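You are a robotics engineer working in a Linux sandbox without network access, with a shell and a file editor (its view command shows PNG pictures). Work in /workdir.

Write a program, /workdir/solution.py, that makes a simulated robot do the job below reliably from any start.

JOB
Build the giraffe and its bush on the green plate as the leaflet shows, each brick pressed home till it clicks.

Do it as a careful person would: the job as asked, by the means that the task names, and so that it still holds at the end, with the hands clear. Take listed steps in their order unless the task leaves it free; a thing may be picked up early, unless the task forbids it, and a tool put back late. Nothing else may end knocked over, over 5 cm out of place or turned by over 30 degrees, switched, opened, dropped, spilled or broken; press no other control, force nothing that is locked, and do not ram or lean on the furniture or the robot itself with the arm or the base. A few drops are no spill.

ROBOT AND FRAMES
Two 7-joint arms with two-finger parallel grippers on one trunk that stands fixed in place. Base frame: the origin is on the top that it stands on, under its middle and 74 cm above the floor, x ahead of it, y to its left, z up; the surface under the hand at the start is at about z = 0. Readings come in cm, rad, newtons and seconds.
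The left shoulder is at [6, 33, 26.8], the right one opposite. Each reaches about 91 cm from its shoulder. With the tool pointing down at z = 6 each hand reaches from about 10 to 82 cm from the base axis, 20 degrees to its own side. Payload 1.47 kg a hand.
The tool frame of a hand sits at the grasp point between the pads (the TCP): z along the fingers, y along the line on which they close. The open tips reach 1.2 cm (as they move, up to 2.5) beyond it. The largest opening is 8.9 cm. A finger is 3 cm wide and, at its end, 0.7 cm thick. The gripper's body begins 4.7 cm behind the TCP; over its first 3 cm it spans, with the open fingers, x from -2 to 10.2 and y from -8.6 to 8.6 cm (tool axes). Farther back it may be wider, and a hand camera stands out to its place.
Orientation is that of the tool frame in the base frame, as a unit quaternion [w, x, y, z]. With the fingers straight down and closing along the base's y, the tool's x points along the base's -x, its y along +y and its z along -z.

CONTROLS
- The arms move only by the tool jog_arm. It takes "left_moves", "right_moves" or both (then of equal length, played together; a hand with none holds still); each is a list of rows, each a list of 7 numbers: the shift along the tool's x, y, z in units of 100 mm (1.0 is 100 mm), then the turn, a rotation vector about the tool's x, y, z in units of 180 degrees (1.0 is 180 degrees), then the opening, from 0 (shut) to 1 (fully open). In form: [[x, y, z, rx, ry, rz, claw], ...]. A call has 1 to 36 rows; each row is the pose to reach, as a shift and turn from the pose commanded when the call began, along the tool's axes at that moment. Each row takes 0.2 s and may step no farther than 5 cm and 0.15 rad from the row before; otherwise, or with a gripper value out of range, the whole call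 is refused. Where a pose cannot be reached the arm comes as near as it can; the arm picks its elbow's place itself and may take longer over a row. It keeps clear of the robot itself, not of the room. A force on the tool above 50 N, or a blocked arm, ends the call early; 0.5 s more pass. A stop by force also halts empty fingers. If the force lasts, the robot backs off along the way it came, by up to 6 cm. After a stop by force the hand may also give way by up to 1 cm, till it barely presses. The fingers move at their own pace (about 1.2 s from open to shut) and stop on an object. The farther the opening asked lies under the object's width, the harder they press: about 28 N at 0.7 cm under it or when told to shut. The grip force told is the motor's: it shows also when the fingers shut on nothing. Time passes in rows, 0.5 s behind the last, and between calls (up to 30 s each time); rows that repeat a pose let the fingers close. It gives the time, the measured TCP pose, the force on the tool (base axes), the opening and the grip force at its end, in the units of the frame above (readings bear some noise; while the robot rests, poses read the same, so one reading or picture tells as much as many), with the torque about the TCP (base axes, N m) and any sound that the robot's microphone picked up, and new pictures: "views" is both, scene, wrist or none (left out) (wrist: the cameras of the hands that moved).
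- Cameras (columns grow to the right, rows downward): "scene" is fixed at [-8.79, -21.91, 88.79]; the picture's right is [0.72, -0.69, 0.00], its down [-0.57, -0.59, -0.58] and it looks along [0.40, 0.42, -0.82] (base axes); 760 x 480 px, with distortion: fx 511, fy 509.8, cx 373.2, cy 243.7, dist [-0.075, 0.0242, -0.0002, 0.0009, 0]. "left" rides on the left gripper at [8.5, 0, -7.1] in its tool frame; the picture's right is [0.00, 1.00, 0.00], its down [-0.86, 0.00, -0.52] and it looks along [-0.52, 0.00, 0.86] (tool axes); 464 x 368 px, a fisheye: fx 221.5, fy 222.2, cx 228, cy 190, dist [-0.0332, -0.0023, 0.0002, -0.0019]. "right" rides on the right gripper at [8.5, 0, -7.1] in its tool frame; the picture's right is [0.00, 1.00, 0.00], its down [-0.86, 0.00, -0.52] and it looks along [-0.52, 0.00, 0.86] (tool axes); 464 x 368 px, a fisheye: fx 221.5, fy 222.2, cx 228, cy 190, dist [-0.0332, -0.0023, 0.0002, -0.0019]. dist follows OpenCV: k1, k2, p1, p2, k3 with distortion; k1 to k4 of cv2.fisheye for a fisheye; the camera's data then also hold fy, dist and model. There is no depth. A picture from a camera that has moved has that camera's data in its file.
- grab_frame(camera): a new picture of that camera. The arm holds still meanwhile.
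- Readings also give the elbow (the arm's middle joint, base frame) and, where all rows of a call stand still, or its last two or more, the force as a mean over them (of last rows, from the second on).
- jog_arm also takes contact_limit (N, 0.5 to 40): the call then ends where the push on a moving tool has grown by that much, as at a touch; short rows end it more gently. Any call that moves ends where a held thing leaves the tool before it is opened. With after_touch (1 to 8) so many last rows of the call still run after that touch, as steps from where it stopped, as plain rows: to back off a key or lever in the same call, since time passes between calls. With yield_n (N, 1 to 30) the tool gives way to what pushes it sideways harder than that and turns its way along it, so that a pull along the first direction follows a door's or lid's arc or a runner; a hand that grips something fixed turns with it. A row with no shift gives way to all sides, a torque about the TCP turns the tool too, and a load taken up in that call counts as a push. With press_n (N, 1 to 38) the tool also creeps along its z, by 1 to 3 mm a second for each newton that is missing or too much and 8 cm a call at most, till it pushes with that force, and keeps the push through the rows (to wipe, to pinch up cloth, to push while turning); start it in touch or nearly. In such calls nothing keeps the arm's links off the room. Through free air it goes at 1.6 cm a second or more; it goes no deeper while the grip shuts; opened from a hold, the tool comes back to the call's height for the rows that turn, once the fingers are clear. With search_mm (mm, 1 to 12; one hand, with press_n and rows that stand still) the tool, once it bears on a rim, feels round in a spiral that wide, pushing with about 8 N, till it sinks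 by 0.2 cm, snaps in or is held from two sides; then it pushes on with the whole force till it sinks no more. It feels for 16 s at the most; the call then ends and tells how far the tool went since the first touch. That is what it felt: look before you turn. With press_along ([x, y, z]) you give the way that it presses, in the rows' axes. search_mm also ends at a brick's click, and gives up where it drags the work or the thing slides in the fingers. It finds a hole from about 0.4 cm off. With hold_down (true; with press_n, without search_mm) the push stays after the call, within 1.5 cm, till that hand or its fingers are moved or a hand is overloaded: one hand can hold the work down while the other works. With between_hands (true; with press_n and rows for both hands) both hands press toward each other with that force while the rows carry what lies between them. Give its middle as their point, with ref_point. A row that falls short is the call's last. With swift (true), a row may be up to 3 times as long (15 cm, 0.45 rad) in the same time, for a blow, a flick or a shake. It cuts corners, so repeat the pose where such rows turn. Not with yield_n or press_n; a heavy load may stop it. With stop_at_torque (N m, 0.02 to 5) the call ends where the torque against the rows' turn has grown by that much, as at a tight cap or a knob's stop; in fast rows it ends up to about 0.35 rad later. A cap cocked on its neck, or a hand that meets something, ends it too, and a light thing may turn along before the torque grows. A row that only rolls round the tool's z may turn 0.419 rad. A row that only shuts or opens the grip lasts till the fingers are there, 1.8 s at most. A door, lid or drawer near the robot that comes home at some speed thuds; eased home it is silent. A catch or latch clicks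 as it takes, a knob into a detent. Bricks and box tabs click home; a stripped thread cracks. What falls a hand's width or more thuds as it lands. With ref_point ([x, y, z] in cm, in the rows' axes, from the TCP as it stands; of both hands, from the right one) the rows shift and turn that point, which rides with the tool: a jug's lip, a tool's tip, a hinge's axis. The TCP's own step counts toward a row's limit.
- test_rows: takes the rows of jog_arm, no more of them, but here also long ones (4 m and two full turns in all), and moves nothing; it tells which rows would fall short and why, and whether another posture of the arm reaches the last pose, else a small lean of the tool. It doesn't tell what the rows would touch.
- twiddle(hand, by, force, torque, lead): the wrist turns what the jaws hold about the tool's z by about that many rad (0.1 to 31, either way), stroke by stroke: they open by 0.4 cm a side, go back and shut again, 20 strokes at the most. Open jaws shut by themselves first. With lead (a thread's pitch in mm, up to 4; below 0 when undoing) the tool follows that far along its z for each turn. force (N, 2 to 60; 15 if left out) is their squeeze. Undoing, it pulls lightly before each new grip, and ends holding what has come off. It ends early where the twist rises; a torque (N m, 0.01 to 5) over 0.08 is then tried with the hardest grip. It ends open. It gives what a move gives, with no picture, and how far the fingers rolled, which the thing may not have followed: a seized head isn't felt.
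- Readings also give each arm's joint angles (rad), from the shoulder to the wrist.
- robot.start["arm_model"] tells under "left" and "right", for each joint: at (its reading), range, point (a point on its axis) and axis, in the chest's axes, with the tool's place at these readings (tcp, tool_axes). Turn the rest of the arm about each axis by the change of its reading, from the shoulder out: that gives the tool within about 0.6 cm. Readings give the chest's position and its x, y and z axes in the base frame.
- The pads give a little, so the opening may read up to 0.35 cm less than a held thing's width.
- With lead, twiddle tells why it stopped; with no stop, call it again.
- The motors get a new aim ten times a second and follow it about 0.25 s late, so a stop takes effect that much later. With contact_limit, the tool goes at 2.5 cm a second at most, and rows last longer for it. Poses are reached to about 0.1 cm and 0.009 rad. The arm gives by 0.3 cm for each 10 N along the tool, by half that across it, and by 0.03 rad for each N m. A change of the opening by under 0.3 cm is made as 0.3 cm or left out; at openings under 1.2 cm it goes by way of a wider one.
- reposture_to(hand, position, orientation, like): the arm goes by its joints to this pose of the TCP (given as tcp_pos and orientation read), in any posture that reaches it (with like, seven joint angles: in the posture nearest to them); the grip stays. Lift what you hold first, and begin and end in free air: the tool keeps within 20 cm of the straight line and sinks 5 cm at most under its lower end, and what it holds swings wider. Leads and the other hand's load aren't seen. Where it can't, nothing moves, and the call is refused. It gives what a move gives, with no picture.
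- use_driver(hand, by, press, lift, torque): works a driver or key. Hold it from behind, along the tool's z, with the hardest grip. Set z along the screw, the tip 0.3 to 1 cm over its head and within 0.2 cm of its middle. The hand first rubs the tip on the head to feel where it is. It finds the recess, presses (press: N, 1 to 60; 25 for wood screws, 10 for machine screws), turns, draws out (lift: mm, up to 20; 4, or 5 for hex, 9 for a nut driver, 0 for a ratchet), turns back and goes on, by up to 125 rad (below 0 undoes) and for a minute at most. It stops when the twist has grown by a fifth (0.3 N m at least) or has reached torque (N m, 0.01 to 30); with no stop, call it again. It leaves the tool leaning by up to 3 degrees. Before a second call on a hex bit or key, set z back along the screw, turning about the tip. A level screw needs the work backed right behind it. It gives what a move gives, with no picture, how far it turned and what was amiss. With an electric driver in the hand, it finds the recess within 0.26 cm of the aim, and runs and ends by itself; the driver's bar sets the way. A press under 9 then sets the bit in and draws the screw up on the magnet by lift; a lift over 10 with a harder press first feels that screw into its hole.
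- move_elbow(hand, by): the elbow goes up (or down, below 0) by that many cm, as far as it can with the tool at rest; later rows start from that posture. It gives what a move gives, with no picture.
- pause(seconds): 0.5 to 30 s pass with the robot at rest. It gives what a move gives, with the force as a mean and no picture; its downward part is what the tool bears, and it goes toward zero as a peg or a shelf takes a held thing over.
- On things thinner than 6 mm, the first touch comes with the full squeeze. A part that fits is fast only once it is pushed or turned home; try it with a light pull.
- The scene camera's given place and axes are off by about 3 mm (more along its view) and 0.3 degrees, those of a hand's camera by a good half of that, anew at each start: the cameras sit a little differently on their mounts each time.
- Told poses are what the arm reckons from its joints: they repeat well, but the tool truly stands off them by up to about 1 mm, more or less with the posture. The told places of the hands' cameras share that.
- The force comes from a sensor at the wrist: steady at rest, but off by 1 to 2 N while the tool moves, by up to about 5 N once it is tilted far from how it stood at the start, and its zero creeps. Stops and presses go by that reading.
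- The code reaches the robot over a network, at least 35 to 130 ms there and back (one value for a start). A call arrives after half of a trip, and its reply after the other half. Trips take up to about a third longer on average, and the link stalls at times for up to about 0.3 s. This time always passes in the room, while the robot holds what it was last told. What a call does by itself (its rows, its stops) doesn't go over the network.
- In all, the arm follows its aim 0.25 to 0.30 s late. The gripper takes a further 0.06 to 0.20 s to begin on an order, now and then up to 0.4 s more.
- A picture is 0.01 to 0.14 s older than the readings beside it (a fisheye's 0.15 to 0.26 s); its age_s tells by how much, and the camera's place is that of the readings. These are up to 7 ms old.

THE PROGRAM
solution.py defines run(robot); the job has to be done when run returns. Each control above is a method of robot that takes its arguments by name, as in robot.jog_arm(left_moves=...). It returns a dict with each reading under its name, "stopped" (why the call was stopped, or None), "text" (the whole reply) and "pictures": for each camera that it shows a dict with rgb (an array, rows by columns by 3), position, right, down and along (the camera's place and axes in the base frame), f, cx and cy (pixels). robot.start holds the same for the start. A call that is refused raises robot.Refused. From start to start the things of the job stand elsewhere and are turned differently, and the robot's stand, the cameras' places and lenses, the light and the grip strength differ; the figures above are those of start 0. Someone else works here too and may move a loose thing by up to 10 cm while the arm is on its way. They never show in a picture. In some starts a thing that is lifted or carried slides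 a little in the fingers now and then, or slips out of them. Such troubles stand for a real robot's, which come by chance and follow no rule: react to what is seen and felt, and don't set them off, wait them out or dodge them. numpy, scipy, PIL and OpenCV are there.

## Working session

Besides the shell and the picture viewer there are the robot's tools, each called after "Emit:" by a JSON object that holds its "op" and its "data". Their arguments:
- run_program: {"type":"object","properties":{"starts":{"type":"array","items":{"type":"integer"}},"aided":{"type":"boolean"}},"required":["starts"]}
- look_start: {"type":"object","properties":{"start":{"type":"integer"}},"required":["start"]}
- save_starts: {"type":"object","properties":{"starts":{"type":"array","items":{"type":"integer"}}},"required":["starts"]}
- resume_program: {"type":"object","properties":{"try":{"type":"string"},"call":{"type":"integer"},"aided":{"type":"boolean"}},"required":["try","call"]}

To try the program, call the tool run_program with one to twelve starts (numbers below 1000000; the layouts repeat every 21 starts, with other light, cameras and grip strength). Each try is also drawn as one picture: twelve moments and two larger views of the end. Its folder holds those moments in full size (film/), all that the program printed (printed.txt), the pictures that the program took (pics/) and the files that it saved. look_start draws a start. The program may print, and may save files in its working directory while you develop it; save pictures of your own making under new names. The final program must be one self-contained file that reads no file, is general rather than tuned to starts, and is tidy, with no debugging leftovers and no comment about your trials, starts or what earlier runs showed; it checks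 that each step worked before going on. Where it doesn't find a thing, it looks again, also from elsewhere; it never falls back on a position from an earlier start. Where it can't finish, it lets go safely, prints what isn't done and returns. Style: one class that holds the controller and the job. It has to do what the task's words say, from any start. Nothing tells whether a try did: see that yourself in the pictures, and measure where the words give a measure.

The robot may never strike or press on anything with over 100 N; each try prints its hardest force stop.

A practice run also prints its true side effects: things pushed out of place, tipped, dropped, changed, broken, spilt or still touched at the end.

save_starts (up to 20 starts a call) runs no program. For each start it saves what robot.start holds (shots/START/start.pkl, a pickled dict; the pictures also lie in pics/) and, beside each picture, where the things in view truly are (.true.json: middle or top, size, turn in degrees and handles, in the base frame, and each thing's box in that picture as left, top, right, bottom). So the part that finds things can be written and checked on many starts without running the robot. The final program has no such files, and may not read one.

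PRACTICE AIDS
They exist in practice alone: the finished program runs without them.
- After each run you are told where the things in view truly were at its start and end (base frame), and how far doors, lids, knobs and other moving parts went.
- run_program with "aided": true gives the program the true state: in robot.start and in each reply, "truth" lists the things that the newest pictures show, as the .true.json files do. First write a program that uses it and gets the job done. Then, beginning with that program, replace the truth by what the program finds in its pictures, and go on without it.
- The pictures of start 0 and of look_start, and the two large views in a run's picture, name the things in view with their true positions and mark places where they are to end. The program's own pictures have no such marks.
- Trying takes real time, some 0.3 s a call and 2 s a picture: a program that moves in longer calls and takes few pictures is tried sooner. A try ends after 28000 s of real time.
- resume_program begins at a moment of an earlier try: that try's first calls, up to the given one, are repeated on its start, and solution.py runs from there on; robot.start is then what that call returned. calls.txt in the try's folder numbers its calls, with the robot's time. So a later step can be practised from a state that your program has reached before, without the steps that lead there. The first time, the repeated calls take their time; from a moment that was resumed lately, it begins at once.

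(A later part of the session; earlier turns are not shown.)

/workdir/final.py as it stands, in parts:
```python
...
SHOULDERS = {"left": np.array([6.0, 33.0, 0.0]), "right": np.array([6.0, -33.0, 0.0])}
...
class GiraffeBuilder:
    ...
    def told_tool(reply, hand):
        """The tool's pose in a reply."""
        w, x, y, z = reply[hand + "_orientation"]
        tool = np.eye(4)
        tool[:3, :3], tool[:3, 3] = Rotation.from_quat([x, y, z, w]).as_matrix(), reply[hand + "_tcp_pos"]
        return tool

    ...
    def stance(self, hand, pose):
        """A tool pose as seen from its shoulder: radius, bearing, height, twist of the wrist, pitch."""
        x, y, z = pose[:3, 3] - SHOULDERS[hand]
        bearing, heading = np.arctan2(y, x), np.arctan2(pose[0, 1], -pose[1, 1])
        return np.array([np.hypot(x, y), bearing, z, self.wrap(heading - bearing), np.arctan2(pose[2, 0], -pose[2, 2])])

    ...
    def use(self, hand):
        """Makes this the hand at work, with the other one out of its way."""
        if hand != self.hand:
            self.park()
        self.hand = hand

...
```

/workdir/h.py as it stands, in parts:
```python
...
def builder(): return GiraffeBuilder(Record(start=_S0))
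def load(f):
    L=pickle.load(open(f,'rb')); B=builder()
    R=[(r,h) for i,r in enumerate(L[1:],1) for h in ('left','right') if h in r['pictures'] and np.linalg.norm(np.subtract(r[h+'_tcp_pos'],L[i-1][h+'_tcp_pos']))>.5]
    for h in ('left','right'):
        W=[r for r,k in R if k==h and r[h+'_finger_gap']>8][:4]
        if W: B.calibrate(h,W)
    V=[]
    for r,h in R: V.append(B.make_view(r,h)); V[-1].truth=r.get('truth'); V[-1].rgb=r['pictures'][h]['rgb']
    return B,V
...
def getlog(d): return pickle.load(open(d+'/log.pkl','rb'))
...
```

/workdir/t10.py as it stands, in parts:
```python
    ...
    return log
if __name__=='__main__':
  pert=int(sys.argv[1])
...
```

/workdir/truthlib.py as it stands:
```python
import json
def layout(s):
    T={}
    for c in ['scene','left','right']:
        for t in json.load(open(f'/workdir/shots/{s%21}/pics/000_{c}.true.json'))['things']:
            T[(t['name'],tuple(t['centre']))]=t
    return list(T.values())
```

Emit:
{"op": "run_program", "data": {"starts": [17,5,12,10], "aided": true}}

```text
start 17: the program ran to its end; ended at 177 s after 112 calls; force stops 0; side effects: none; picture: runs/016_start17/film.png
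truly, at the start (base frame, cm): green base plate middle [21.3, 20.0, 0.5], turned -164.0 degrees; brown two-by-two brick middle [11.7, 40.4, 1.2], turned -41.0 degrees; brown two-by-two brick middle [23.2, 45.9, 1.2], turned -89.0 degrees; light green round brick middle [23.0, 31.8, 1.2], turned -120.0 degrees; yellow two-by-two brick middle [31.8, 34.5, 1.2], turned -1.0 degrees; yellow two-by-two brick middle [38.4, 48.9, 1.2], turned 159.0 degrees; yellow two-by-six brick middle [22.5, 5.8, 1.2], turned 54.0 degrees; yellow two-by-two sloped brick middle [38.3, 37.8, 1.2], turned -173.0 degrees; orange two-by-two brick middle [29.5, 50.4, 1.2], turned -177.0 degrees; yellow two-by-two brick middle [19.1, 51.3, 1.2], turned -90.0 degrees; yellow two-by-two sloped brick middle [15.9, 33.6, 1.2], turned -43.0 degrees; orange two-by-two brick middle [22.9, 39.6, 1.2], turned 114.0 degrees; yellow two-by-two brick middle [24.0, 53.8, 1.2], turned -86.0 degrees; orange two-by-two brick middle [12.6, 51.6, 1.2], turned -45.0 degrees; yellow two-by-three brick middle [9.7, 4.7, 1.2], turned -171.0 degrees; yellow two-by-three sloped brick middle [26.7, -6.2, 1.2], turned 66.0 degrees
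truly, at the end (base frame, cm): green base plate middle [30.0, 19.3, 0.5], turned -156.0 degrees; brown two-by-two brick middle [11.7, 40.4, 1.2], turned -41.0 degrees; brown two-by-two brick middle [26.4, 19.5, 1.8], turned -156.0 degrees; light green round brick middle [31.3, 16.4, 1.8], turned -156.0 degrees; yellow two-by-two brick middle [31.8, 34.5, 1.2], turned -1.0 degrees; yellow two-by-two brick middle [38.4, 48.9, 1.2], turned 159.0 degrees; yellow two-by-six brick middle [22.5, 5.8, 1.2], turned 54.0 degrees; yellow two-by-two sloped brick middle [38.3, 37.8, 1.2], turned -173.0 degrees; orange two-by-two brick middle [29.5, 50.4, 1.2], turned -177.0 degrees; yellow two-by-two brick middle [19.1, 51.3, 1.2], turned -90.0 degrees; yellow two-by-two sloped brick middle [15.9, 33.6, 1.2], turned -43.0 degrees; orange two-by-two brick middle [22.9, 39.6, 1.2], turned 114.0 degrees; yellow two-by-two brick middle [24.0, 53.8, 1.2], turned -86.0 degrees; orange two-by-two brick middle [12.6, 51.6, 1.2], turned -45.0 degrees; yellow two-by-three brick middle [9.7, 4.7, 1.2], turned -171.0 degrees; yellow two-by-three sloped brick middle [26.7, -6.2, 1.2], turned 66.0 degrees
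Setback: no hand can get at a brown 2x2 brick
Setback: no hand can get at a brown 2x2 brick
Setback: no hand can get at a brown 2x2 brick
Setback: no hand can get at a brown 2x2 brick
Setback: no hand can get at a brown 2x2 brick
Setback: no hand can get at a brown 2x2 brick
Setback: no hand can get at a brown 2x2 brick
END built 2 calls 113 t 176.7 cpu 12 setbacks 7

start 5: the program ran to its end; ended at 1247 s after 899 calls; force stops 0; side effects: none; picture: runs/016_start5/film.png
truly, at the start (base frame, cm): green base plate middle [25.5, 16.5, 0.5], turned -23.0 degrees; brown two-by-two brick middle [16.6, 48.5, 1.2], turned -51.0 degrees; brown two-by-two brick middle [21.3, 57.4, 1.2], turned -71.0 degrees; light green round brick middle [23.6, 31.8, 1.2], turned 176.0 degrees; yellow two-by-two brick middle [35.1, 31.8, 1.2], turned -160.0 degrees; yellow two-by-two brick middle [41.3, 48.8, 1.2], turned 137.0 degrees; yellow two-by-six brick middle [26.2, -15.0, 1.2], turned -48.0 degrees; yellow two-by-two sloped brick middle [38.7, 42.6, 1.2], turned 55.0 degrees; orange two-by-two brick middle [31.6, 49.6, 1.2], turned -173.0 degrees; yellow two-by-two brick middle [22.1, 51.1, 1.2], turned -97.0 degrees; yellow two-by-two sloped brick middle [24.0, 37.3, 1.2], turned 6.0 degrees; orange two-by-two brick middle [29.5, 41.9, 1.2], turned -87.0 degrees; yellow two-by-two brick middle [28.9, 56.0, 1.2], turned 164.0 degrees; orange two-by-two brick middle [18.4, 42.1, 1.2], turned 68.0 degrees; yellow two-by-three brick middle [22.6, -2.9, 1.2], turned -63.0 degrees; yellow two-by-three sloped brick middle [28.7, 3.3, 1.2], turned 89.0 degrees
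truly, at the end (base frame, cm): green base plate middle [26.5, 16.2, 0.5], turned -24.0 degrees; brown two-by-two brick middle [24.2, 19.0, 1.8], turned 156.0 degrees; light green round brick middle [25.2, 13.3, 1.8], turned 156.0 degrees; yellow two-by-two brick middle [24.2, 19.0, 3.7], turned 156.0 degrees; yellow two-by-six brick middle [27.1, 17.7, 5.7], turned -24.0 degrees; yellow two-by-two sloped brick middle [24.2, 19.0, 7.6], turned 156.0 degrees; yellow two-by-two sloped brick middle [27.1, 17.7, 9.5], turned 156.0 degrees; yellow two-by-two brick middle [30.0, 16.4, 11.4], turned 66.0 degrees; orange two-by-two brick middle [30.0, 16.4, 13.3], turned -24.0 degrees; yellow two-by-three brick middle [30.7, 16.0, 15.3], turned -24.0 degrees; yellow two-by-three sloped brick middle [30.7, 16.0, 17.2], turned -24.0 degrees; brown round brick middle [28.9, 15.9, 19.1], turned 35.0 degrees; brown round brick middle [12.9, -30.4, 0.8], turned -140.0 degrees
Setback: the brick does not find the studs
Setback: the brick has slipped out of the fingers
Setback: no hand can get at a brown 1x1 round brick
Setback: no hand can get at a brown 1x1 round brick
Setback: no hand can get at a brown 1x1 round brick
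Setback: no hand can get at a brown 1x1 round brick
Setback: no hand can get at a brown 1x1 round brick
END built 16 calls 900 t 1246.6 cpu 52 setbacks 7

start 12: the program ran to its end; ended at 676 s after 490 calls; force stops 0; side effects: giraffe is still touched; picture: runs/016_start12/film.png
truly, at the start (base frame, cm): green base plate middle [25.1, 14.1, 0.5], turned 114.0 degrees; brown two-by-two brick middle [9.2, 50.1, 1.2], turned -23.0 degrees; brown two-by-two brick middle [24.7, 41.5, 1.2], turned -178.0 degrees; light green round brick middle [22.6, 33.2, 1.2], turned -39.0 degrees; yellow two-by-two brick middle [35.9, 35.1, 1.2], turned 157.0 degrees; yellow two-by-two brick middle [34.4, 49.9, 1.2], turned -132.0 degrees; yellow two-by-six brick middle [21.1, -15.0, 1.2], turned -39.0 degrees; yellow two-by-two sloped brick middle [29.7, 31.3, 1.2], turned -105.0 degrees; orange two-by-two brick middle [33.6, 42.1, 1.2], turned -104.0 degrees; yellow two-by-two brick middle [16.9, 50.9, 1.2], turned -76.0 degrees; yellow two-by-two sloped brick middle [18.1, 39.7, 1.2], turned -149.0 degrees; orange two-by-two brick middle [14.6, 57.2, 1.2], turned -121.0 degrees; yellow two-by-two brick middle [23.4, 56.4, 1.2], turned 168.0 degrees; orange two-by-two brick middle [15.4, 32.6, 1.2], turned -126.0 degrees; yellow two-by-three brick middle [11.5, 4.6, 1.2], turned 138.0 degrees; yellow two-by-three sloped brick middle [26.4, 1.3, 1.2], turned -15.0 degrees
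truly, at the end (base frame, cm): green base plate middle [25.8, 13.6, 0.5], turned 113.0 degrees; brown two-by-two brick middle [28.5, 11.2, 1.8], turned -157.0 degrees; light green round brick middle [22.9, 12.3, 1.8], turned -67.0 degrees; yellow two-by-two brick middle [28.5, 11.2, 3.7], turned 23.0 degrees; yellow two-by-two brick middle [28.5, 11.2, 11.4], turned -157.0 degrees; orange two-by-two brick middle [15.4, 32.6, 1.8], turned -125.0 degrees; yellow two-by-three brick middle [11.5, 4.6, 1.2], turned 138.0 degrees; yellow two-by-three sloped brick middle [26.4, 1.3, 1.2], turned -15.0 degrees; brown round brick middle [38.9, 40.3, 1.2], turned 178.0 degrees; brown round brick middle [28.3, 48.2, 1.2], turned 60.0 degrees; giraffe leaflet middle [52.3, 14.9, 13.3], turned -90.0 degrees
Setback: the brick does not come to stand over its place
Setback: the left hand did not get through: out of reach
Setback: the left hand did not get through: out of reach
Setback: the left hand did not get through: out of reach
Setback: the left hand did not get through: out of reach
Setback: the left hand did not get through: out of reach
Setback: the left hand did not get through: out of reach
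END built 12 calls 491 t 676.1 cpu 37 setbacks 7

start 10: the program ran to its end; ended at 636 s after 479 calls; force stops 6, the hardest at 88 N; side effects: giraffe is still touched; giraffe is still touched; picture: runs/016_start10/film.png
truly, at the start (base frame, cm): green base plate middle [20.6, -17.7, 0.5], turned -73.0 degrees; brown two-by-two brick middle [8.4, 6.3, 1.2], turned -54.0 degrees; brown two-by-two brick middle [24.8, 5.5, 1.2], turned 61.0 degrees; light green round brick middle [23.9, -5.9, 1.2], turned -177.0 degrees; yellow two-by-two brick middle [36.0, -6.9, 1.2], turned -73.0 degrees; yellow two-by-two brick middle [33.2, 2.4, 1.2], turned 178.0 degrees; yellow two-by-six brick middle [22.1, -52.9, 1.2], turned -33.0 degrees; yellow two-by-two sloped brick middle [31.2, 8.2, 1.2], turned 42.0 degrees; orange two-by-two brick middle [38.9, 8.2, 1.2], turned -4.0 degrees; yellow two-by-two brick middle [15.1, 9.5, 1.2], turned -77.0 degrees; yellow two-by-two sloped brick middle [9.9, -1.4, 1.2], turned -165.0 degrees; orange two-by-two brick middle [24.2, -0.2, 1.2], turned -92.0 degrees; yellow two-by-two brick middle [13.5, 15.7, 1.2], turned -92.0 degrees; orange two-by-two brick middle [15.8, 1.2, 1.2], turned -42.0 degrees; yellow two-by-three brick middle [15.3, -37.4, 1.2], turned -53.0 degrees; yellow two-by-three sloped brick middle [25.0, -37.3, 1.2], turned -6.0 degrees
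truly, at the end (base frame, cm): green base plate middle [27.5, -0.3, 1.8], turned -29.0 degrees; brown two-by-two brick middle [23.8, -0.1, 2.4], turned -29.0 degrees; brown two-by-two brick middle [29.3, -3.1, 3.7], turned 61.0 degrees; light green round brick middle [28.9, 2.6, 3.0], turned 151.0 degrees; yellow two-by-two brick middle [23.5, 0.1, 4.3], turned -119.0 degrees; yellow two-by-two brick middle [28.9, -3.0, 5.5], turned 151.0 degrees; yellow two-by-six brick middle [25.9, -1.3, 6.8], turned 151.0 degrees; yellow two-by-two sloped brick middle [28.3, -2.6, 9.3], turned -29.0 degrees; orange two-by-two brick middle [38.9, 8.2, 1.2], turned -4.0 degrees; yellow two-by-two brick middle [21.8, 0.7, 12.8], turned -24.0 degrees; yellow two-by-two sloped brick middle [25.2, -0.9, 10.6], turned -29.0 degrees; orange two-by-two brick middle [25.5, -1.1, 8.7], turned -119.0 degrees; yellow two-by-two brick middle [22.8, 0.5, 8.0], turned 61.0 degrees; orange two-by-two brick middle [22.5, 0.6, 9.9], turned -29.0 degrees; yellow two-by-three brick middle [15.3, -37.4, 1.2], turned -53.0 degrees; yellow two-by-three sloped brick middle [25.0, -37.3, 1.2], turned -6.0 degrees
Setback: the brick does not come to stand over its place
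Setback: the right hand did not get through: stopped in row 6 (right hand): the force on the tool passed its limit at 88 N (the readings are from after the stop); the commanded pose is now the measured one
Setback: the right hand did not get through: stopped in row 5 (right hand): the force on the tool passed its limit at 75 N (the readings are from after the stop); the commanded pose is now the measured one
Setback: the right hand did not get through: stopped in row 5 (right hand): the force on the tool passed its limit at 50 N (the readings are from after the stop); the commanded pose is now the measured one
Setback: the right hand did not get through: stopped in row 5 (right hand): the force on the tool passed its limit at 50 N (the readings are from after the stop); the commanded pose is now the measured one
Setback: the right hand did not get through: stopped in row 5 (right hand): the force on the tool passed its limit at 50 N (the readings are from after the stop); the commanded pose is now the measured one
Setback: the right hand did not get through: stopped in row 5 (right hand): the force on the tool passed its limit at 50 N (the readings are from after the stop); the commanded pose is now the measured one
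END built 11 calls 480 t 636.4 cpu 42 setbacks 7
```

```bash
cd /workdir; stat -c '%y %n' runs/016*/trace.txt
```

```text
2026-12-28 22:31:01.476064115 +0000 runs/016_start10/trace.txt
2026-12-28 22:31:38.173997755 +0000 runs/016_start12/trace.txt
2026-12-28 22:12:29.167595628 +0000 runs/016_start17/trace.txt
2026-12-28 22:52:25.465729795 +0000 runs/016_start5/trace.txt
```

```bash
cd /workdir; cut -c1-200 runs/016_start5/trace.txt | grep -E "STEP|press|!!|tamp|stopped|shift|look_at|survey" | grep -v "changed by as much" | sed 's/  */ /g' | sed -n 1,75p
```

```text
#10 survey plate [25.4 16.51] -23 leaflet [46.5 20. ] ['b1x1 round', 'b1x1 round', 'b2x2', 'b2x2', 'l2x2 round', 'o2x2', 'o2x2', 'o2x2', 'y2x2', 'y2x2', 'y2x2', 'y2x2 slope', 'y2x2 slope', 'y2x2?', '
#10 t32.4 cpu4 STEP 0 lime 2x2 round
 #42 press 19.0 -> clk 1 Fz [ 2. 7. 9. 13.] z [ 0.28 0.24 0.04 -0.04] first [ 0.03 -0.02] last [ 0.01 -0.01] lat 2.4
#44 t86.5 cpu6 STEP 1 brown 2x2
 #64 press 19.0 -> clk 0 Fz [ 6. 12. 18. 19.] z [0.34 0.35 0.33 0.32] first [ 0.04 -0.02] last [ 0.05 -0.05] lat 3.0
 #70 press 19.0 -> clk 0 Fz [ 4. 11. 16. 20.] z [0.33 0.33 0.33 0.32] first [0.03 0.01] last [ 0.03 -0.01] lat 3.0
 #77 press 19.0 -> clk 0 Fz [ 3. 11. 16. 18. 22.] z [0.3 0.3 0.3 0.3 0.29] first [ 0.04 -0.02] last [ 0.02 -0.02] lat 3.2
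 #83 press 19.0 -> clk 1 Fz [ 4. 7. 9. 12.] z [ 0.3 0.28 0.08 -0.02] first [ 0.02 -0.06] last [0.02 0. ] lat 2.4
#85 t143.9 cpu7 STEP 2 brown 2x2
 #117 press 19.0 -> clk 0 Fz [ 5. 10. 16. 17. 19.] z [0.34 0.35 0.35 0.33 0.3 ] first [ 0.07 -0.04] last [ 0.08 -0.04] lat 1.8
 #123 press 19.0 -> clk 1 Fz [ 3. 8. 8. 12.] z [ 0.23 0.18 -0. -0.09] first [ 0.01 -0.01] last [-0.04 -0.02] lat 2.1
#125 t200.4 cpu9 STEP 3 yellow 2x2
 #146 press 19.0 -> clk 0 Fz [ 5. 13. 16. 17. 19. 24.] z [0.4 0.4 0.4 0.38 0.36 0.35] first [ 0.08 -0. ] last [ 0.08 -0.04] lat 3.6
 #153 press 19.0 -> clk 1 Fz [ 3. 7. 9. 14. 20.] z [ 0.25 0.2 0.04 -0.05 -0.07] first [0.03 0.04] last [-0.03 -0. ] lat 3.5
#155 t238.7 cpu10 STEP 4 yellow 2x2
 #175 press 19.0 -> clk 0 Fz [ 8. 13. 16. 18. 20.] z [0.37 0.38 0.38 0.35 0.33] first [0.11 0. ] last [0.1 0. ] lat 5.2
 #183 press 19.0 -> clk 0 Fz [ 5. 9. 15. 17. 18. 20.] z [0.32 0.31 0.31 0.31 0.31 0.31] first [ 0.12 -0.02] last [0.09 0. ] lat 3.0
 #191 press 19.0 -> clk 0 Fz [ 4. 9. 17. 18. 19. 21.] z [0.33 0.33 0.32 0.32 0.32 0.32] first [ 0.06 -0.01] last [ 0.04 -0.01] lat 3.7
 #197 press 19.0 -> clk 1 Fz [ 4. 7. 9. 12.] z [ 0.22 0.2 0.03 -0.07] first [ 0.01 -0.03] last [-0.02 0. ] lat 1.9
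#199 t298.6 cpu12 STEP 5 yellow 2x6
 #225 press 19.0 -> clk 0 Fz [ 3. 6. 13. 17. 16. 17. 18. 20.] z [ 0.3 0.25 0.24 0.19 0.06 -0.03 -0.03 -0.04] first [ 0.03 -0. ] last [0.01 0.01] lat 2.4
 #225 tamp
 #236 press 35.0 -> clk 1 Fz [-0. 4. 8. 12. 19. 20.] z [0.17 0.04 0.04 0.04 0.03 0. ] first [-0. -0.01] last [ 0.05 -0.04] lat 2.1
#240 t351.7 cpu12 STEP 6 yellow 2x2 slope
 #275 press 19.0 -> clk 0 Fz [ 5. 11. 14. 15. 17. 19.] z [0.38 0.38 0.38 0.37 0.35 0.34] first [ 0.08 -0.05] last [ 0.05 -0.04] lat 2.9
 #283 press 19.0 -> clk 0 Fz [ 4. 9. 16. 17. 19. 19.] z [0.33 0.33 0.32 0.32 0.32 0.31] first [ 0.05 -0.06] last [ 0.03 -0.04] lat 2.3
 #290 press 19.0 -> clk 0 Fz [ 5. 8. 14. 18. 20.] z [0.33 0.33 0.33 0.32 0.32] first [ 0.07 -0.04] last [ 0.04 -0.02] lat 2.4
 #298 press 19.0 -> clk 0 Fz [ 4. 8. 16. 17. 18. 19.] z [0.35 0.35 0.34 0.34 0.34 0.34] first [ 0.06 -0.02] last [ 0.03 -0.01] lat 3.0
 #306 press 19.0 -> clk 0 Fz [ 5. 8. 14. 16. 18. 20.] z [0.32 0.32 0.31 0.3 0.29 0.29] first [ 0.07 -0.07] last [ 0.03 -0.04] lat 2.5
 #313 press 19.0 -> clk 0 Fz [ 3. 9. 16. 18. 20.] z [0.33 0.32 0.32 0.32 0.32] first [ 0.02 -0.05] last [ 0.01 -0.01] lat 3.5
!! #313 place: RuntimeError('the brick does not find the studs')
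#323 t462.0 cpu15 STEP 6 yellow 2x2 slope
 #341 press 19.0 -> clk 0 Fz [ 5. 11. 15. 16. 17. 18. 24.] z [0.38 0.38 0.38 0.36 0.34 0.34 0.33] first [ 0.04 -0.04] last [ 0.04 -0.02] lat 2.3
 #350 press 19.0 -> clk 0 Fz [ 5. 9. 15. 16. 17. 17. 21.] z [0.37 0.37 0.36 0.36 0.36 0.36 0.35] first [0.05 0.01] last [0.03 0. ] lat 3.1
 #357 press 19.0 -> clk 0 Fz [ 4. 9. 15. 16. 19.] z [0.33 0.32 0.32 0.32 0.32] first [0.03 0.01] last [ 0.01 -0. ] lat 3.0
 #365 press 19.0 -> clk 0 Fz [ 3. 8. 9. 11. 17. 20.] z [ 0.26 0.21 0.11 -0.07 -0.08 -0.09] first [-0.01 0.02] last [-0.04 0.03] lat 4.4
#367 t516.6 cpu16 STEP 7 orange 2x2
 #389 press 19.0 -> clk 0 Fz [ 5. 10. 14. 18. 18. 20.] z [0.4 0.41 0.41 0.4 0.37 0.35] first [ 0.09 -0.06] last [ 0.07 -0.05] lat 3.5
 #396 press 19.0 -> clk 1 Fz [ 3. 7. 9. 11. 16.] z [ 0.23 0.23 0.06 -0.08 -0.12] first [ 0.01 -0.02] last [-0.01 0.01] lat 2.3
#398 t557.9 cpu17 STEP 8 yellow 2x2
 #419 press 19.0 -> clk 0 Fz [ 6. 8. 15. 15. 18. 21.] z [0.35 0.36 0.36 0.32 0.31 0.3 ] first [ 0.05 -0.02] last [ 0.03 -0.03] lat 2.4
 #426 press 19.0 -> clk 0 Fz [ 3. 9. 12. 19. 20.] z [0.29 0.29 0.28 0.28 0.28] first [ 0.05 -0.03] last [0.04 0. ] lat 2.6
 #432 press 19.0 -> clk 0 Fz [ 5. 11. 14. 22.] z [0.39 0.39 0.39 0.39] first [ 0.07 -0.01] last [ 0.06 -0.01] lat 2.6
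 #438 press 19.0 -> clk 1 Fz [ 4. 9. 8. 11.] z [ 0.29 0.23 0.09 -0.01] first [0.11 0.05] last [-0.02 0.07] lat 3.4
#440 t617.2 cpu18 STEP 9 yellow 2x2 slope
 #482 press 19.0 -> clk 0 Fz [ 5. 11. 14. 16. 17. 19.] z [0.4 0.4 0.4 0.38 0.36 0.36] first [0.02 0. ] last [ 0.05 -0.03] lat 2.8
 #490 press 19.0 -> clk 0 Fz [ 5. 8. 15. 17. 18. 19.] z [0.36 0.37 0.37 0.36 0.36 0.35] first [ 0.02 -0.03] last [ 0.01 -0.02] lat 2.0
 #499 press 19.0 -> clk 1 Fz [ 0. 0. 5. 9. 11. 12. 18.] z [ 0.16 -0.13 -0.16 -0.16 -0.19 -0.39 -0.39] first [0.01 0.01] last [-0.02 -0.01] lat 3.4
#501 t702.2 cpu22 STEP 10 orange 2x2
 #524 press 19.0 -> clk 0 Fz [ 7. 11. 16. 17. 18. 18. 21.] z [0.36 0.36 0.37 0.37 0.36 0.34 0.31] first [ 0.09 -0.05] last [ 0.07 -0.04] lat 4.1
 #532 press 19.0 -> clk 0 Fz [ 4. 8. 13. 17. 19. 19.] z [0.31 0.31 0.3 0.3 0.3 0.3 ] first [ 0.08 -0.05] last [ 0.03 -0.03] lat 2.0
 #540 press 19.0 -> clk 0 Fz [ 4. 8. 13. 16. 17. 19.] z [0.33 0.32 0.32 0.32 0.32 0.31] first [ 0.08 -0.06] last [ 0.04 -0.02] lat 3.0
 #547 press 19.0 -> clk 1 Fz [ 2. 6. 8. 9. 16.] z [ 0.22 0.17 0.04 -0.13 -0.14] first [ 0.03 -0.01] last [-0.02 0.04] lat 1.5
#549 t764.5 cpu24 STEP 11 yellow 2x2
 #568 press 19.0 -> clk 1 Fz [ 3. 8. 8. 12.] z [ 0.3 0.27 0.09 -0.03] first [0.03 0.02] last [-0.04 0.02] lat 2.2
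#570 t795.1 cpu25 STEP 12 orange 2x2
 #603 press 19.0 -> clk 0 Fz [ 3. 7. 13. 15. 19.] z [0.34 0.34 0.34 0.35 0.32] first [ 0.06 -0.06] last [ 0.03 -0.05] lat 2.3
 #611 press 19.0 -> clk 0 Fz [ 3. 8. 12. 16. 18. 20.] z [0.3 0.29 0.29 0.31 0.31 0.31] first [0.11 0. ] last [ 0.03 -0.01] lat 3.4
 #619 press 19.0 -> clk 0 Fz [ 2. 8. 11. 16. 19. 19.] z [0.29 0.29 0.29 0.28 0.28 0.28] first [ 0.07 -0.02] last [0.03 0. ] lat 2.5
 #626 press 19.0 -> clk 1 Fz [ 4. 7. 9. 9. 14.] z [ 0.35 0.32 0.23 -0. -0. ] first [0.08 0. ] last [0. 0.02] lat 3.1
#628 t873.0 cpu27 STEP 13 yellow 2x3
 #652 press 19.0 -> clk 0 Fz [ 5. 7. 12. 17. 18. 20.] z [0.4 0.39 0.39 0.38 0.36 0.35] first [ 0.08 -0.01] last [ 0.02 -0.03] lat 2.6
 #661 press 19.0 -> clk 0 Fz [ 3. 7. 10. 16. 16. 18. 22.] z [0.33 0.33 0.33 0.32 0.32 0.32 0.32] first [ 0.05 -0.06] last [ 0.01 -0.01] lat 1.6
 #670 press 19.0 -> clk 0 Fz [ 4. 7. 13. 15. 17. 19. 22.] z [0.35 0.35 0.35 0.34 0.34 0.34 0.34] first [ 0.09 -0.08] last [ 0.03 -0.02] lat 3.2
 #677 press 19.0 -> clk 1 Fz [ 2. 5. 9. 10. 11.] z [ 0.24 0.18 0.16 -0.02 -0.11] first [0.06 0. ] last [-0.03 0.04] lat 3.0
#679 t936.4 cpu29 STEP 14 yellow 2x3 slope
 #740 press 19.0 -> clk 1 Fz [ 3. 6. 9. 12. 15. 16. 18. 16.] z [ 0.33 0.3 0.29 0.28 0.27 0.26 0.25 -0.04] first [-0.06 0.02] last [-0.07 -0.06] lat 1.7
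#742 t1024.3 cpu34 STEP 15 brown 1x1 round
 #779 press 19.0 -> clk 0 Fz [ 7. 11. 14. 18. 18. 19. 21.] z [0.45 0.44 0.44 0.4 0.38 0.32 0.28] first [ 0.08 -0.02] last [ 0.06 -0.03] lat 2.3
 #779 tamp
 #788 press 35.0 -> clk 0 Fz [-0. 0. 0. 0.] z [ 0.09 -0.12 -0.36 -0.69] first [0.01 0.02] last [-0.03 0.01] lat 0.3
 #795 press 35.0 -> clk 0 Fz [0. 0. 0. 0.] z [ 0.16 -0.08 -0.41 -0.64] first [0.03 0.01] last [0.01 0.02] lat 0.2
!! #800 tamp: RuntimeError('the brick has slipped out of the fingers')
#801 t1104.4 cpu38 STEP 15 brown 1x1 round
 #822 press 19.0 -> clk 0 Fz [ 7. 10. 13. 18. 19.] z [0.45 0.44 0.44 0.41 0.4 ] first [ 0.07 -0.05] last [ 0.02 -0.02] lat 2.6
```

```bash
cd /workdir; for s in 12 10; do echo == $s; cut -c1-200 runs/016_start$s/trace.txt | grep -E "press|!!|tamp|stopped|shift|look_at" | grep -v "changed by as much" | sed 's/  */ /g' | head -24; done; grep shift runs/016_start17/trace.txt
```

```text
== 12
 #44 press 19.0 -> clk 1 Fz [ 2. 7. 8. 12.] z [ 0.27 0.26 0.02 -0.03] first [ 0.05 -0.03] last [ 0.02 -0.03] lat 2.3
 #67 press 19.0 -> clk 1 Fz [ 5. 9. 9. 13.] z [ 0.29 0.26 0.03 -0. ] first [ 0.03 -0.02] last [ 0.04 -0.01] lat 2.3
 #106 press 19.0 -> clk 1 Fz [ 5. 9. 8. 13.] z [ 0.27 0.23 -0.01 -0.04] first [ 0.08 -0.02] last [ 0.05 -0.02] lat 2.4
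 #127 press 19.0 -> clk 1 Fz [ 6. 10. 8.] z [0.3 0.23 0.02] first [ 0.02 -0.01] last [ 0.03 -0.01] lat 3.1
 #149 press 19.0 -> clk 1 Fz [ 4. 8. 8. 11.] z [0.32 0.27 0.06 0. ] first [ 0.05 -0.03] last [ 0.03 -0. ] lat 2.1
 #177 press 19.0 -> clk 0 Fz [ 4. 9. 12. 17. 18. 17. 18. 22.] z [0.35 0.34 0.32 0.23 0.22 0.11 0.07 0.02] first [ 0.09 -0.05] last [ 0.03 -0.03] lat 4.2
 #177 tamp
 #188 press 35.0 -> clk 1 Fz [-0. 2. 7. 12. 16. 21.] z [ 0.2 0.02 0.02 0.02 0.01 -0.01] first [0.08 0.01] last [ 0.04 -0.06] lat 2.6
 #218 press 19.0 -> clk 0 Fz [ 7. 11. 15. 16. 19. 20.] z [0.44 0.44 0.44 0.45 0.44 0.43] first [ 0.07 -0.07] last [ 0.06 -0.05] lat 2.2
 #226 press 19.0 -> clk 0 Fz [ 7. 9. 16. 17. 18. 21.] z [0.43 0.43 0.43 0.44 0.44 0.43] first [ 0.08 -0.09] last [ 0.07 -0.06] lat 3.8
 #232 press 19.0 -> clk 0 Fz [ 5. 11. 13. 20.] z [0.38 0.39 0.39 0.39] first [ 0.08 -0.06] last [ 0.09 -0.05] lat 2.0
 #238 press 19.0 -> clk 1 Fz [ 4. 8. 9. 12.] z [0.32 0.29 0.13 0. ] first [ 0.06 -0.06] last [-0.01 0.02] lat 2.1
 #261 press 19.0 -> clk 0 Fz [ 4. 11. 15. 16. 20.] z [0.39 0.39 0.39 0.39 0.39] first [ 0.09 -0.02] last [ 0.06 -0.04] lat 3.5
 #268 press 19.0 -> clk 0 Fz [ 5. 11. 15. 17. 20.] z [0.41 0.41 0.41 0.38 0.39] first [ 0.03 -0.07] last [ 0.04 -0.04] lat 2.1
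 #276 press 19.0 -> clk 0 Fz [ 5. 8. 14. 16. 18. 20.] z [0.33 0.34 0.33 0.34 0.34 0.34] first [ 0.05 -0.02] last [ 0.02 -0.02] lat 2.2
 #281 press 19.0 -> clk 1 Fz [3. 5. 7.] z [0.28 0.23 0. ] first [ 0.03 -0.02] last [-0.02 -0. ] lat 1.8
 #307 press 19.0 -> clk 1 Fz [ 2. 6. 8. 11. 17.] z [0.34 0.29 0.14 0. 0. ] first [-0.03 -0.01] last [-0.03 -0. ] lat 1.9
 #340 press 19.0 -> clk 1 Fz [ 3. 8. 10. 10. 15. 17.] z [ 0.28 0.24 0.18 -0.02 -0.05 -0.06] first [ 0.03 -0.01] last [-0.02 0.02] lat 2.5
 #364 press 19.0 -> clk 0 Fz [ 4. 8. 13. 18. 20.] z [0.38 0.38 0.38 0.37 0.37] first [ 0.11 -0.04] last [ 0.06 -0.02] lat 3.0
 #370 press 19.0 -> clk 0 Fz [ 5. 10. 14. 20.] z [0.41 0.4 0.41 0.41] first [ 0.1 -0.02] last [ 0.07 -0.02] lat 3.5
!! #371 line_up: RuntimeError('the brick does not come to stand over its place')
 #400 press 19.0 -> clk 1 Fz [ 1. 6. 10. 9. 13.] z [ 0.23 0.18 0.13 -0.1 -0.13] first [-0. 0.05] last [-0.01 0.05] lat 3.0
 #425 press 19.0 -> clk 0 Fz [ 5. 10. 15. 16. 18. 20.] z [0.43 0.43 0.43 0.44 0.44 0.44] first [ 0.07 -0.01] last [0.04 0. ] lat 3.0
 #433 press 19.0 -> clk 0 Fz [ 5. 10. 16. 18. 19. 20.] z [0.42 0.42 0.42 0.42 0.42 0.43] first [ 0.08 -0.01] last [0.04 0.01] lat 3.8
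== 10
 #10 shift_plate from [ 20.54 -17.63] 106 by [6. 0.]
 #24 shifted to [ 28.11 -18.53] 112
 #47 press 19.0 -> clk 1 Fz [ 2. 7. 9. 13.] z [ 0.28 0.23 0.05 -0.04] first [0.02 0.04] last [0.01 0.03] lat 2.1
 #72 press 19.0 -> clk 1 Fz [ 3. 7. 10. 11.] z [ 0.26 0.22 0.05 -0.07] first [ 0.03 -0.01] last [0.01 0. ] lat 2.7
 #108 press 19.0 -> clk 1 Fz [ 7. 14. 19. 8.] z [ 0.35 0.36 0.35 -0.05] first [0.04 0.02] last [-0.06 -0. ] lat 3.0
 #134 press 19.0 -> clk 0 Fz [ 4. 9. 16. 18. 20.] z [0.35 0.35 0.35 0.35 0.35] first [0.08 0.01] last [0.07 0.04] lat 3.1
 #141 press 19.0 -> clk 0 Fz [ 4. 11. 18. 17. 20.] z [0.34 0.34 0.34 0.34 0.34] first [ 0.04 -0.01] last [0.07 0.01] lat 3.1
 #148 press 19.0 -> clk 0 Fz [ 2. 10. 14. 18. 20.] z [0.31 0.3 0.3 0.31 0.33] first [0.01 0.06] last [0.08 0.03] lat 2.8
 #154 press 19.0 -> clk 1 Fz [ 1. 8. 9. 10.] z [ 0.24 0.2 0.04 -0.09] first [0.03 0.01] last [-0.03 0.04] lat 2.2
 #182 press 19.0 -> clk 0 Fz [13. 20.] z [0.67 0.66] first [0.1 0.14] last [0.11 0.14] lat 4.5
 #188 press 19.0 -> clk 1 Fz [6. 9. 8.] z [0.29 0.24 0.03] first [0. 0.04] last [-0.02 0. ] lat 2.0
 #216 press 19.0 -> clk 0 Fz [ 4. 8. 12. 14. 18. 16. 16. 20.] z [ 0.31 0.29 0.27 0.25 0.25 0.09 0. -0.01] first [0.05 0.05] last [0.04 0.01] lat 3.0
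 #239 press 19.0 -> clk 0 Fz [ 5. 10. 13. 18. 20.] z [0.43 0.43 0.43 0.44 0.42] first [0.09 0.03] last [0.1 0.04] lat 2.9
 #245 press 19.0 -> clk 1 Fz [ 3. 6. 9. 10.] z [ 0.27 0.24 0.18 -0.03] first [0.01 0.07] last [0.02 0.01] lat 2.0
 #267 press 19.0 -> clk 1 Fz [2. 7. 9. 9.] z [ 0.26 0.21 0.11 -0.09] first [0.01 0.03] last [-0.01 -0. ] lat 3.0
 #305 press 19.0 -> clk 0 Fz [ 5. 10. 13. 20.] z [0.4 0.39 0.39 0.39] first [0.03 0.06] last [0.06 0.08] lat 1.5
 #311 press 19.0 -> clk 1 Fz [ 3. 8. 8. 11.] z [0.35 0.3 0.08 0.03] first [0.06 0.02] last [0.01 0.01] lat 1.9
 #347 press 19.0 -> clk 0 Fz [ 5. 10. 13. 19.] z [0.42 0.42 0.43 0.42] first [0.04 0.09] last [0.04 0.06] lat 4.0
 #353 press 19.0 -> clk 0 Fz [ 5. 11. 13. 19.] z [0.4 0.4 0.4 0.4] first [0.04 0.05] last [0.05 0.03] lat 2.5
 #361 press 19.0 -> clk 0 Fz [ 5. 10. 14. 16. 19. 20.] z [0.43 0.42 0.42 0.42 0.42 0.42] first [0.07 0.05] last [0.03 0.04] lat 2.5
 #368 press 19.0 -> clk 1 Fz [ 3. 6. 12. 10. 16.] z [ 0.33 0.3 0.24 0.03 -0.02] first [ 0.02 -0.01] last [0.01 0. ] lat 2.8
 #390 press 19.0 -> clk 1 Fz [ 2. 8. 9. 10.] z [ 0.28 0.24 0.09 -0.02] first [ 0.06 -0.01] last [-0. 0.02] lat 2.4
 #433 press 19.0 -> clk 0 Fz [ 1. 6. 12. 14. 19. 20.] z [0.29 0.29 0.29 0.3 0.29 0.29] first [0.03 0.04] last [-0.01 0.01] lat 2.0
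 #441 press 19.0 -> clk 0 Fz [ 3. 8. 13. 16. 19. 22.] z [0.32 0.32 0.32 0.32 0.32 0.32] first [0.05 0.04] last [0.02 0.05] lat 2.4
  #10 shift_plate from [21.45 20.13] 16 by [ 7.5 -1.5]
  #24 shifted to [29.64 19.44] 24
```

```bash
cd /workdir && cat > t11.py <<'E'
from h import *
import re
def presses(d):
    L={r['n']:r for r in getlog(d)}; B=builder(); out=[]
    for l in open(d+'/trace.txt'):
        m=re.match(r'\s*#(\d+) press 19.0 -> clk (\d) Fz \[(.*?)\] z \[(.*?)\] first \[(.*?)\] last \[(.*?)\]',l)
        if not m: continue
        n=int(m[1]); F,z,first,last=(np.array(m[i].split(),float) for i in (3,4,5,6)); k=len(F)
        h=L[n]['state']['hand']; T=lambda i:np.array(L[i][h+'_tcp_pos'])
        seat=T(n-k)-np.r_[first,z[0]]; b=np.arctan2(*(seat-SHOULDERS[h])[1::-1]); R=np.array([[np.cos(b),np.sin(b)],[-np.sin(b),np.cos(b)]])
        ok=z[-1]<z[0]-0.18 and F[0]>1
        out.append(dict(n=n,ok=ok,pre=R@(T(n-k-1)-seat)[:2],first=R@first,end=R@(T(n)-seat)[:2],F=F[0],z=z[0],Flat=R@(np.subtract(L[n-k][h+'_force'],L[n-k-1][h+'_force']))[:2],built=L[n]['state']['built'],tw=np.degrees(B.stance(h,B.told_tool(L[n],h))[3])))
    return out
if __name__=='__main__':
  import matplotlib; matplotlib.use('Agg'); import matplotlib.pyplot as plt
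  fig,ax=plt.subplots(3,3,figsize=(12,12))
  for i,s in enumerate((5,12,10)):
    P=presses(f'runs/016_start{s}')
    for j,key in enumerate(('pre','first','end')):
        for ok,c in ((1,'go'),(0,'rx')):
            X=np.array([p[key] for p in P if p['ok']==ok]); ax[i,j].plot(*X.T,c); print(s,key,ok,len(X),X.mean(0),X.std(0))
        ax[i,j].set_title(f'{s} {key}'); ax[i,j].axis([-.16,.16,-.16,.16]); ax[i,j].grid()
    print('Flat',np.mean([p['Flat'] for p in P if not p['ok']],0),np.mean([p['F'] for p in P if not p['ok']]))
  plt.tight_layout(); plt.savefig('v/a.png',dpi=70)
E
python t11.py
```

```text
Traceback (most recent call last):
  File "/workdir/t11.py", line 15, in <module>
    import matplotlib; matplotlib.use('Agg'); import matplotlib.pyplot as plt
    ^^^^^^^^^^^^^^^^^
ModuleNotFoundError: No module named 'matplotlib'
```

```bash
cd /workdir; ls; wc -l src/*; cat mk.sh; cat dev_tail.py; cat ed.py
```

```text
dev_tail.py
devlib.py
e1.py
e2.py
e3.py
e4.py
e5.py
ed.py
final.py
geo.py
h.py
leaf.pkl
leafall.py
lst.py
mk.sh
mos.py
mos2.py
o0.txt
o1.txt
p1.py
p2.py
p3.py
p4.py
pics
plotlay.py
runs
shots
solution.py
src
src_v1
start0
t1.py
t10.py
t11.py
t2.py
t3.py
t4.py
t5.pkl
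t5.py
t6.py
t7.py
t8.py
t9.py
truthlib.py
v
   73 src/00_head.py
   92 src/10_geom.py
   82 src/15_view.py
  109 src/20_fit.py
  243 src/30_find.py
  190 src/40_motion.py
  136 src/50_plan.py
  361 src/60_job.py
 1286 total
cat src/[0-7]*.py > final.py
if [ "$1" = final ]; then cp final.py solution.py; else cat final.py dev_tail.py > solution.py; fi
python -c "import solution" && wc -l final.py


# ======================= development instrumentation =======================
import pickle, time, traceback
np.set_printoptions(precision=2, suppress=True, linewidth=200)
_LOG = []; _OUT = []
def _say(*a): _OUT.append(' '.join(str(x) for x in a))
class _Robot:
    def __init__(s, r): s.r = r; s.start = r.start; s.Refused = r.Refused; s.n = 0; s.B = None
    def __getattr__(s, name):
        def call(**kw):
            s.n += 1
            if s.B.reply['clock'] > 1300 or sum(l.startswith('!!') for l in _OUT) > 6: raise SystemError('dev cap')
            try: out = getattr(s.r, name)(**kw)
            except s.r.Refused as e: _say('  REFUSED', name, e); raise
            B = s.B
            if name == 'test_rows':
                if 'fall short' in out['text']: _say('  test:', out['text'][:150].replace('\n', ' | '))
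                return out
            _LOG.append(dict(out, n=s.n, call=name, state=dict(hand=B.hand, plate=B.plate, built=len(B.built), leaflet=B.leaflet,
                        held=B.held and (B.held.colour, B.held.shape.name, B.held.pose), mounts={h: m.copy() for h, m in B.mounts.items()},
                        bricks=[dict(vars(b), shape=b.shape.name) for b in B.bricks])))
            extra = [l for l in out['text'].split('\n') if not l.startswith(('left_', 'right_', 'chest', 'clock', 'head', 'left joints', 'right joints')) and 'picture' not in l]
            h = B.hand or 'left'
            if out.get('stopped') or any('heard' in l and 'click' not in l for l in extra): _say(f'  #{s.n} t{out["clock"]}', out.get('stopped') and out['stopped'][:110], [l for l in extra if 'heard' in l], np.array(out[h+'_tcp_pos']), 'F', out[h+'_force'], 'gap', out[h+'_finger_gap'])
            return out
        return call
def _wrap(name, before=None, after=None):
    f = getattr(GiraffeBuilder, name, None)
    if f is None: return
    def g(self, *a, **k):
        if before: _say(before(self, *a, **k))
        try: r = f(self, *a, **k)
        except (RuntimeError, LookupError) as e:
            if not getattr(e, 'said', 0): e.said = 1; _say(f'!! #{self.robot.n} {name}: {e!r}')
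            raise
        if after:
            t = after(self, r, *a, **k)
            if t: _say(t)
        return r
    setattr(GiraffeBuilder, name, g)
def _st(B, h, p): s = B.stance(h, p); return f'r{s[0]:.0f} psi{np.degrees(s[3]):.0f} p{np.degrees(s[4]):.0f}'
def _aim(B, r, place):
    if r is None: return '  aim: no model'
    sh, tu = B.between(B.tool(), r)
    return f'  #{B.robot.n} aim {sh} {np.degrees(tu)} held {B.held.pose[:3,3]} {getattr(B, "_sc", None)}'
def _fit(B, r, *a): B._sc = (round(float(getattr(B.held, 'score', 0)), 2), r and round(float(r.score), 2))
_wrap('find_model', after=_fit)
_wrap('survey', after=lambda B, r, *a: f'#{B.robot.n} survey plate {B.plate[:2,3]} {np.degrees(B.yaw(B.plate)):.0f} leaflet {B.leaflet[:2,3]} ' + str(sorted((b.colour[0]+b.shape.name+('?' if b.seen < 2 else '')) for b in B.bricks)))
_wrap('fetch', before=lambda B, s: f'#{B.robot.n} t{B.reply["clock"]} cpu{time.process_time():.0f} STEP {len(B.built)} {s.colour} {s.shape.name}')
_wrap('plan_grasp', after=lambda B, g, *a: g and f'  #{B.robot.n} plan {g.hand} {g.brick.shape.name} {g.brick.pose[:2,3]} m{g.brick.merit:.2f} rg{g.brick.range:.0f} {_st(B, g.hand, g.pose)} gap{g.gap:.1f} cost{g.cost:.1f} ' + ('ROUGH' if g.seat is None else _st(B, g.hand, g.seat)))
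_wrap('aim', after=_aim)
_wrap('press', after=lambda B, r, seat, f: f'  #{B.robot.n} press {f} -> clk {B.trace[-1][-1]} Fz {np.array(B.trace)[:,2].round(0)} z {np.array(B.trace)[:,5]} first {np.array(B.trace[0])[3:5]} last {np.array(B.trace[-1])[3:5]} lat {np.hypot(*np.array(B.trace)[:,:2].T).max():.1f}')
_wrap('shift_plate', before=lambda B: f'  #{B.robot.n} shift_plate from {B.plate[:2,3]} {np.degrees(B.yaw(B.plate)):.0f} by {next(B.plate_shifts(), np.eye(4))[:2,3]}', after=lambda B, r: f'  #{B.robot.n} shifted to {B.plate[:2,3]} {np.degrees(B.yaw(B.plate)):.0f}')
_wrap('tamp', before=lambda B, *a: f'  #{B.robot.n} tamp')
_wrap('recover', before=lambda B, *a: f'  #{B.robot.n} RECOVER')
_wrap('look_at', before=lambda B, p, h: f'  #{B.robot.n} look_at {p} {h}')
for _n in ('take', 'set_down', 'place', 'hover_over', 'line_up', 'travel', 'move', 'find_bricks', 'fit_held', 'jog', 'look_for_model'): _wrap(_n)
_wrap('set_down', before=lambda B, *a: f'  #{B.robot.n} set_down')
def run(robot):
    R = _Robot(robot); B = R.B = GiraffeBuilder(R)
    try: B.run()
    except Exception: _say(traceback.format_exc()[-400:])
    _say(f'END built {len(B.built)} calls {R.n} t {B.reply["clock"]} cpu {time.process_time():.0f}')
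    print(_OUT[-1], 'setbacks', sum(l.startswith('!!') for l in _OUT))
    open('trace.txt', 'w').write('\n'.join(_OUT) + '\n'); pickle.dump(_LOG, open('log.pkl', 'wb'))
import glob
def rep(a,b,n=1):
    hits=[f for f in glob.glob('/workdir/src/*.py') if a in open(f).read()]
    assert len(hits)==1,(hits,a[:70]); s=open(hits[0]).read(); assert n is None or s.count(a)==n,(s.count(a),a[:70]); open(hits[0],'w').write(s.replace(a,b))
def meth(name,new):
    import re
    for f in glob.glob('/workdir/src/*.py'):
        s=open(f).read(); m=re.search(r'(    @staticmethod\n)?    def '+name+r'\(.*?(?=\n    (?:@|def |# -)|\n\ndef |\Z)',s,re.S)
        if m: open(f,'w').write(s[:m.start()]+(new.strip('\n')+'\n' if new else '')+s[m.end()+(0 if new else 1):]); return
    raise KeyError(name)
```

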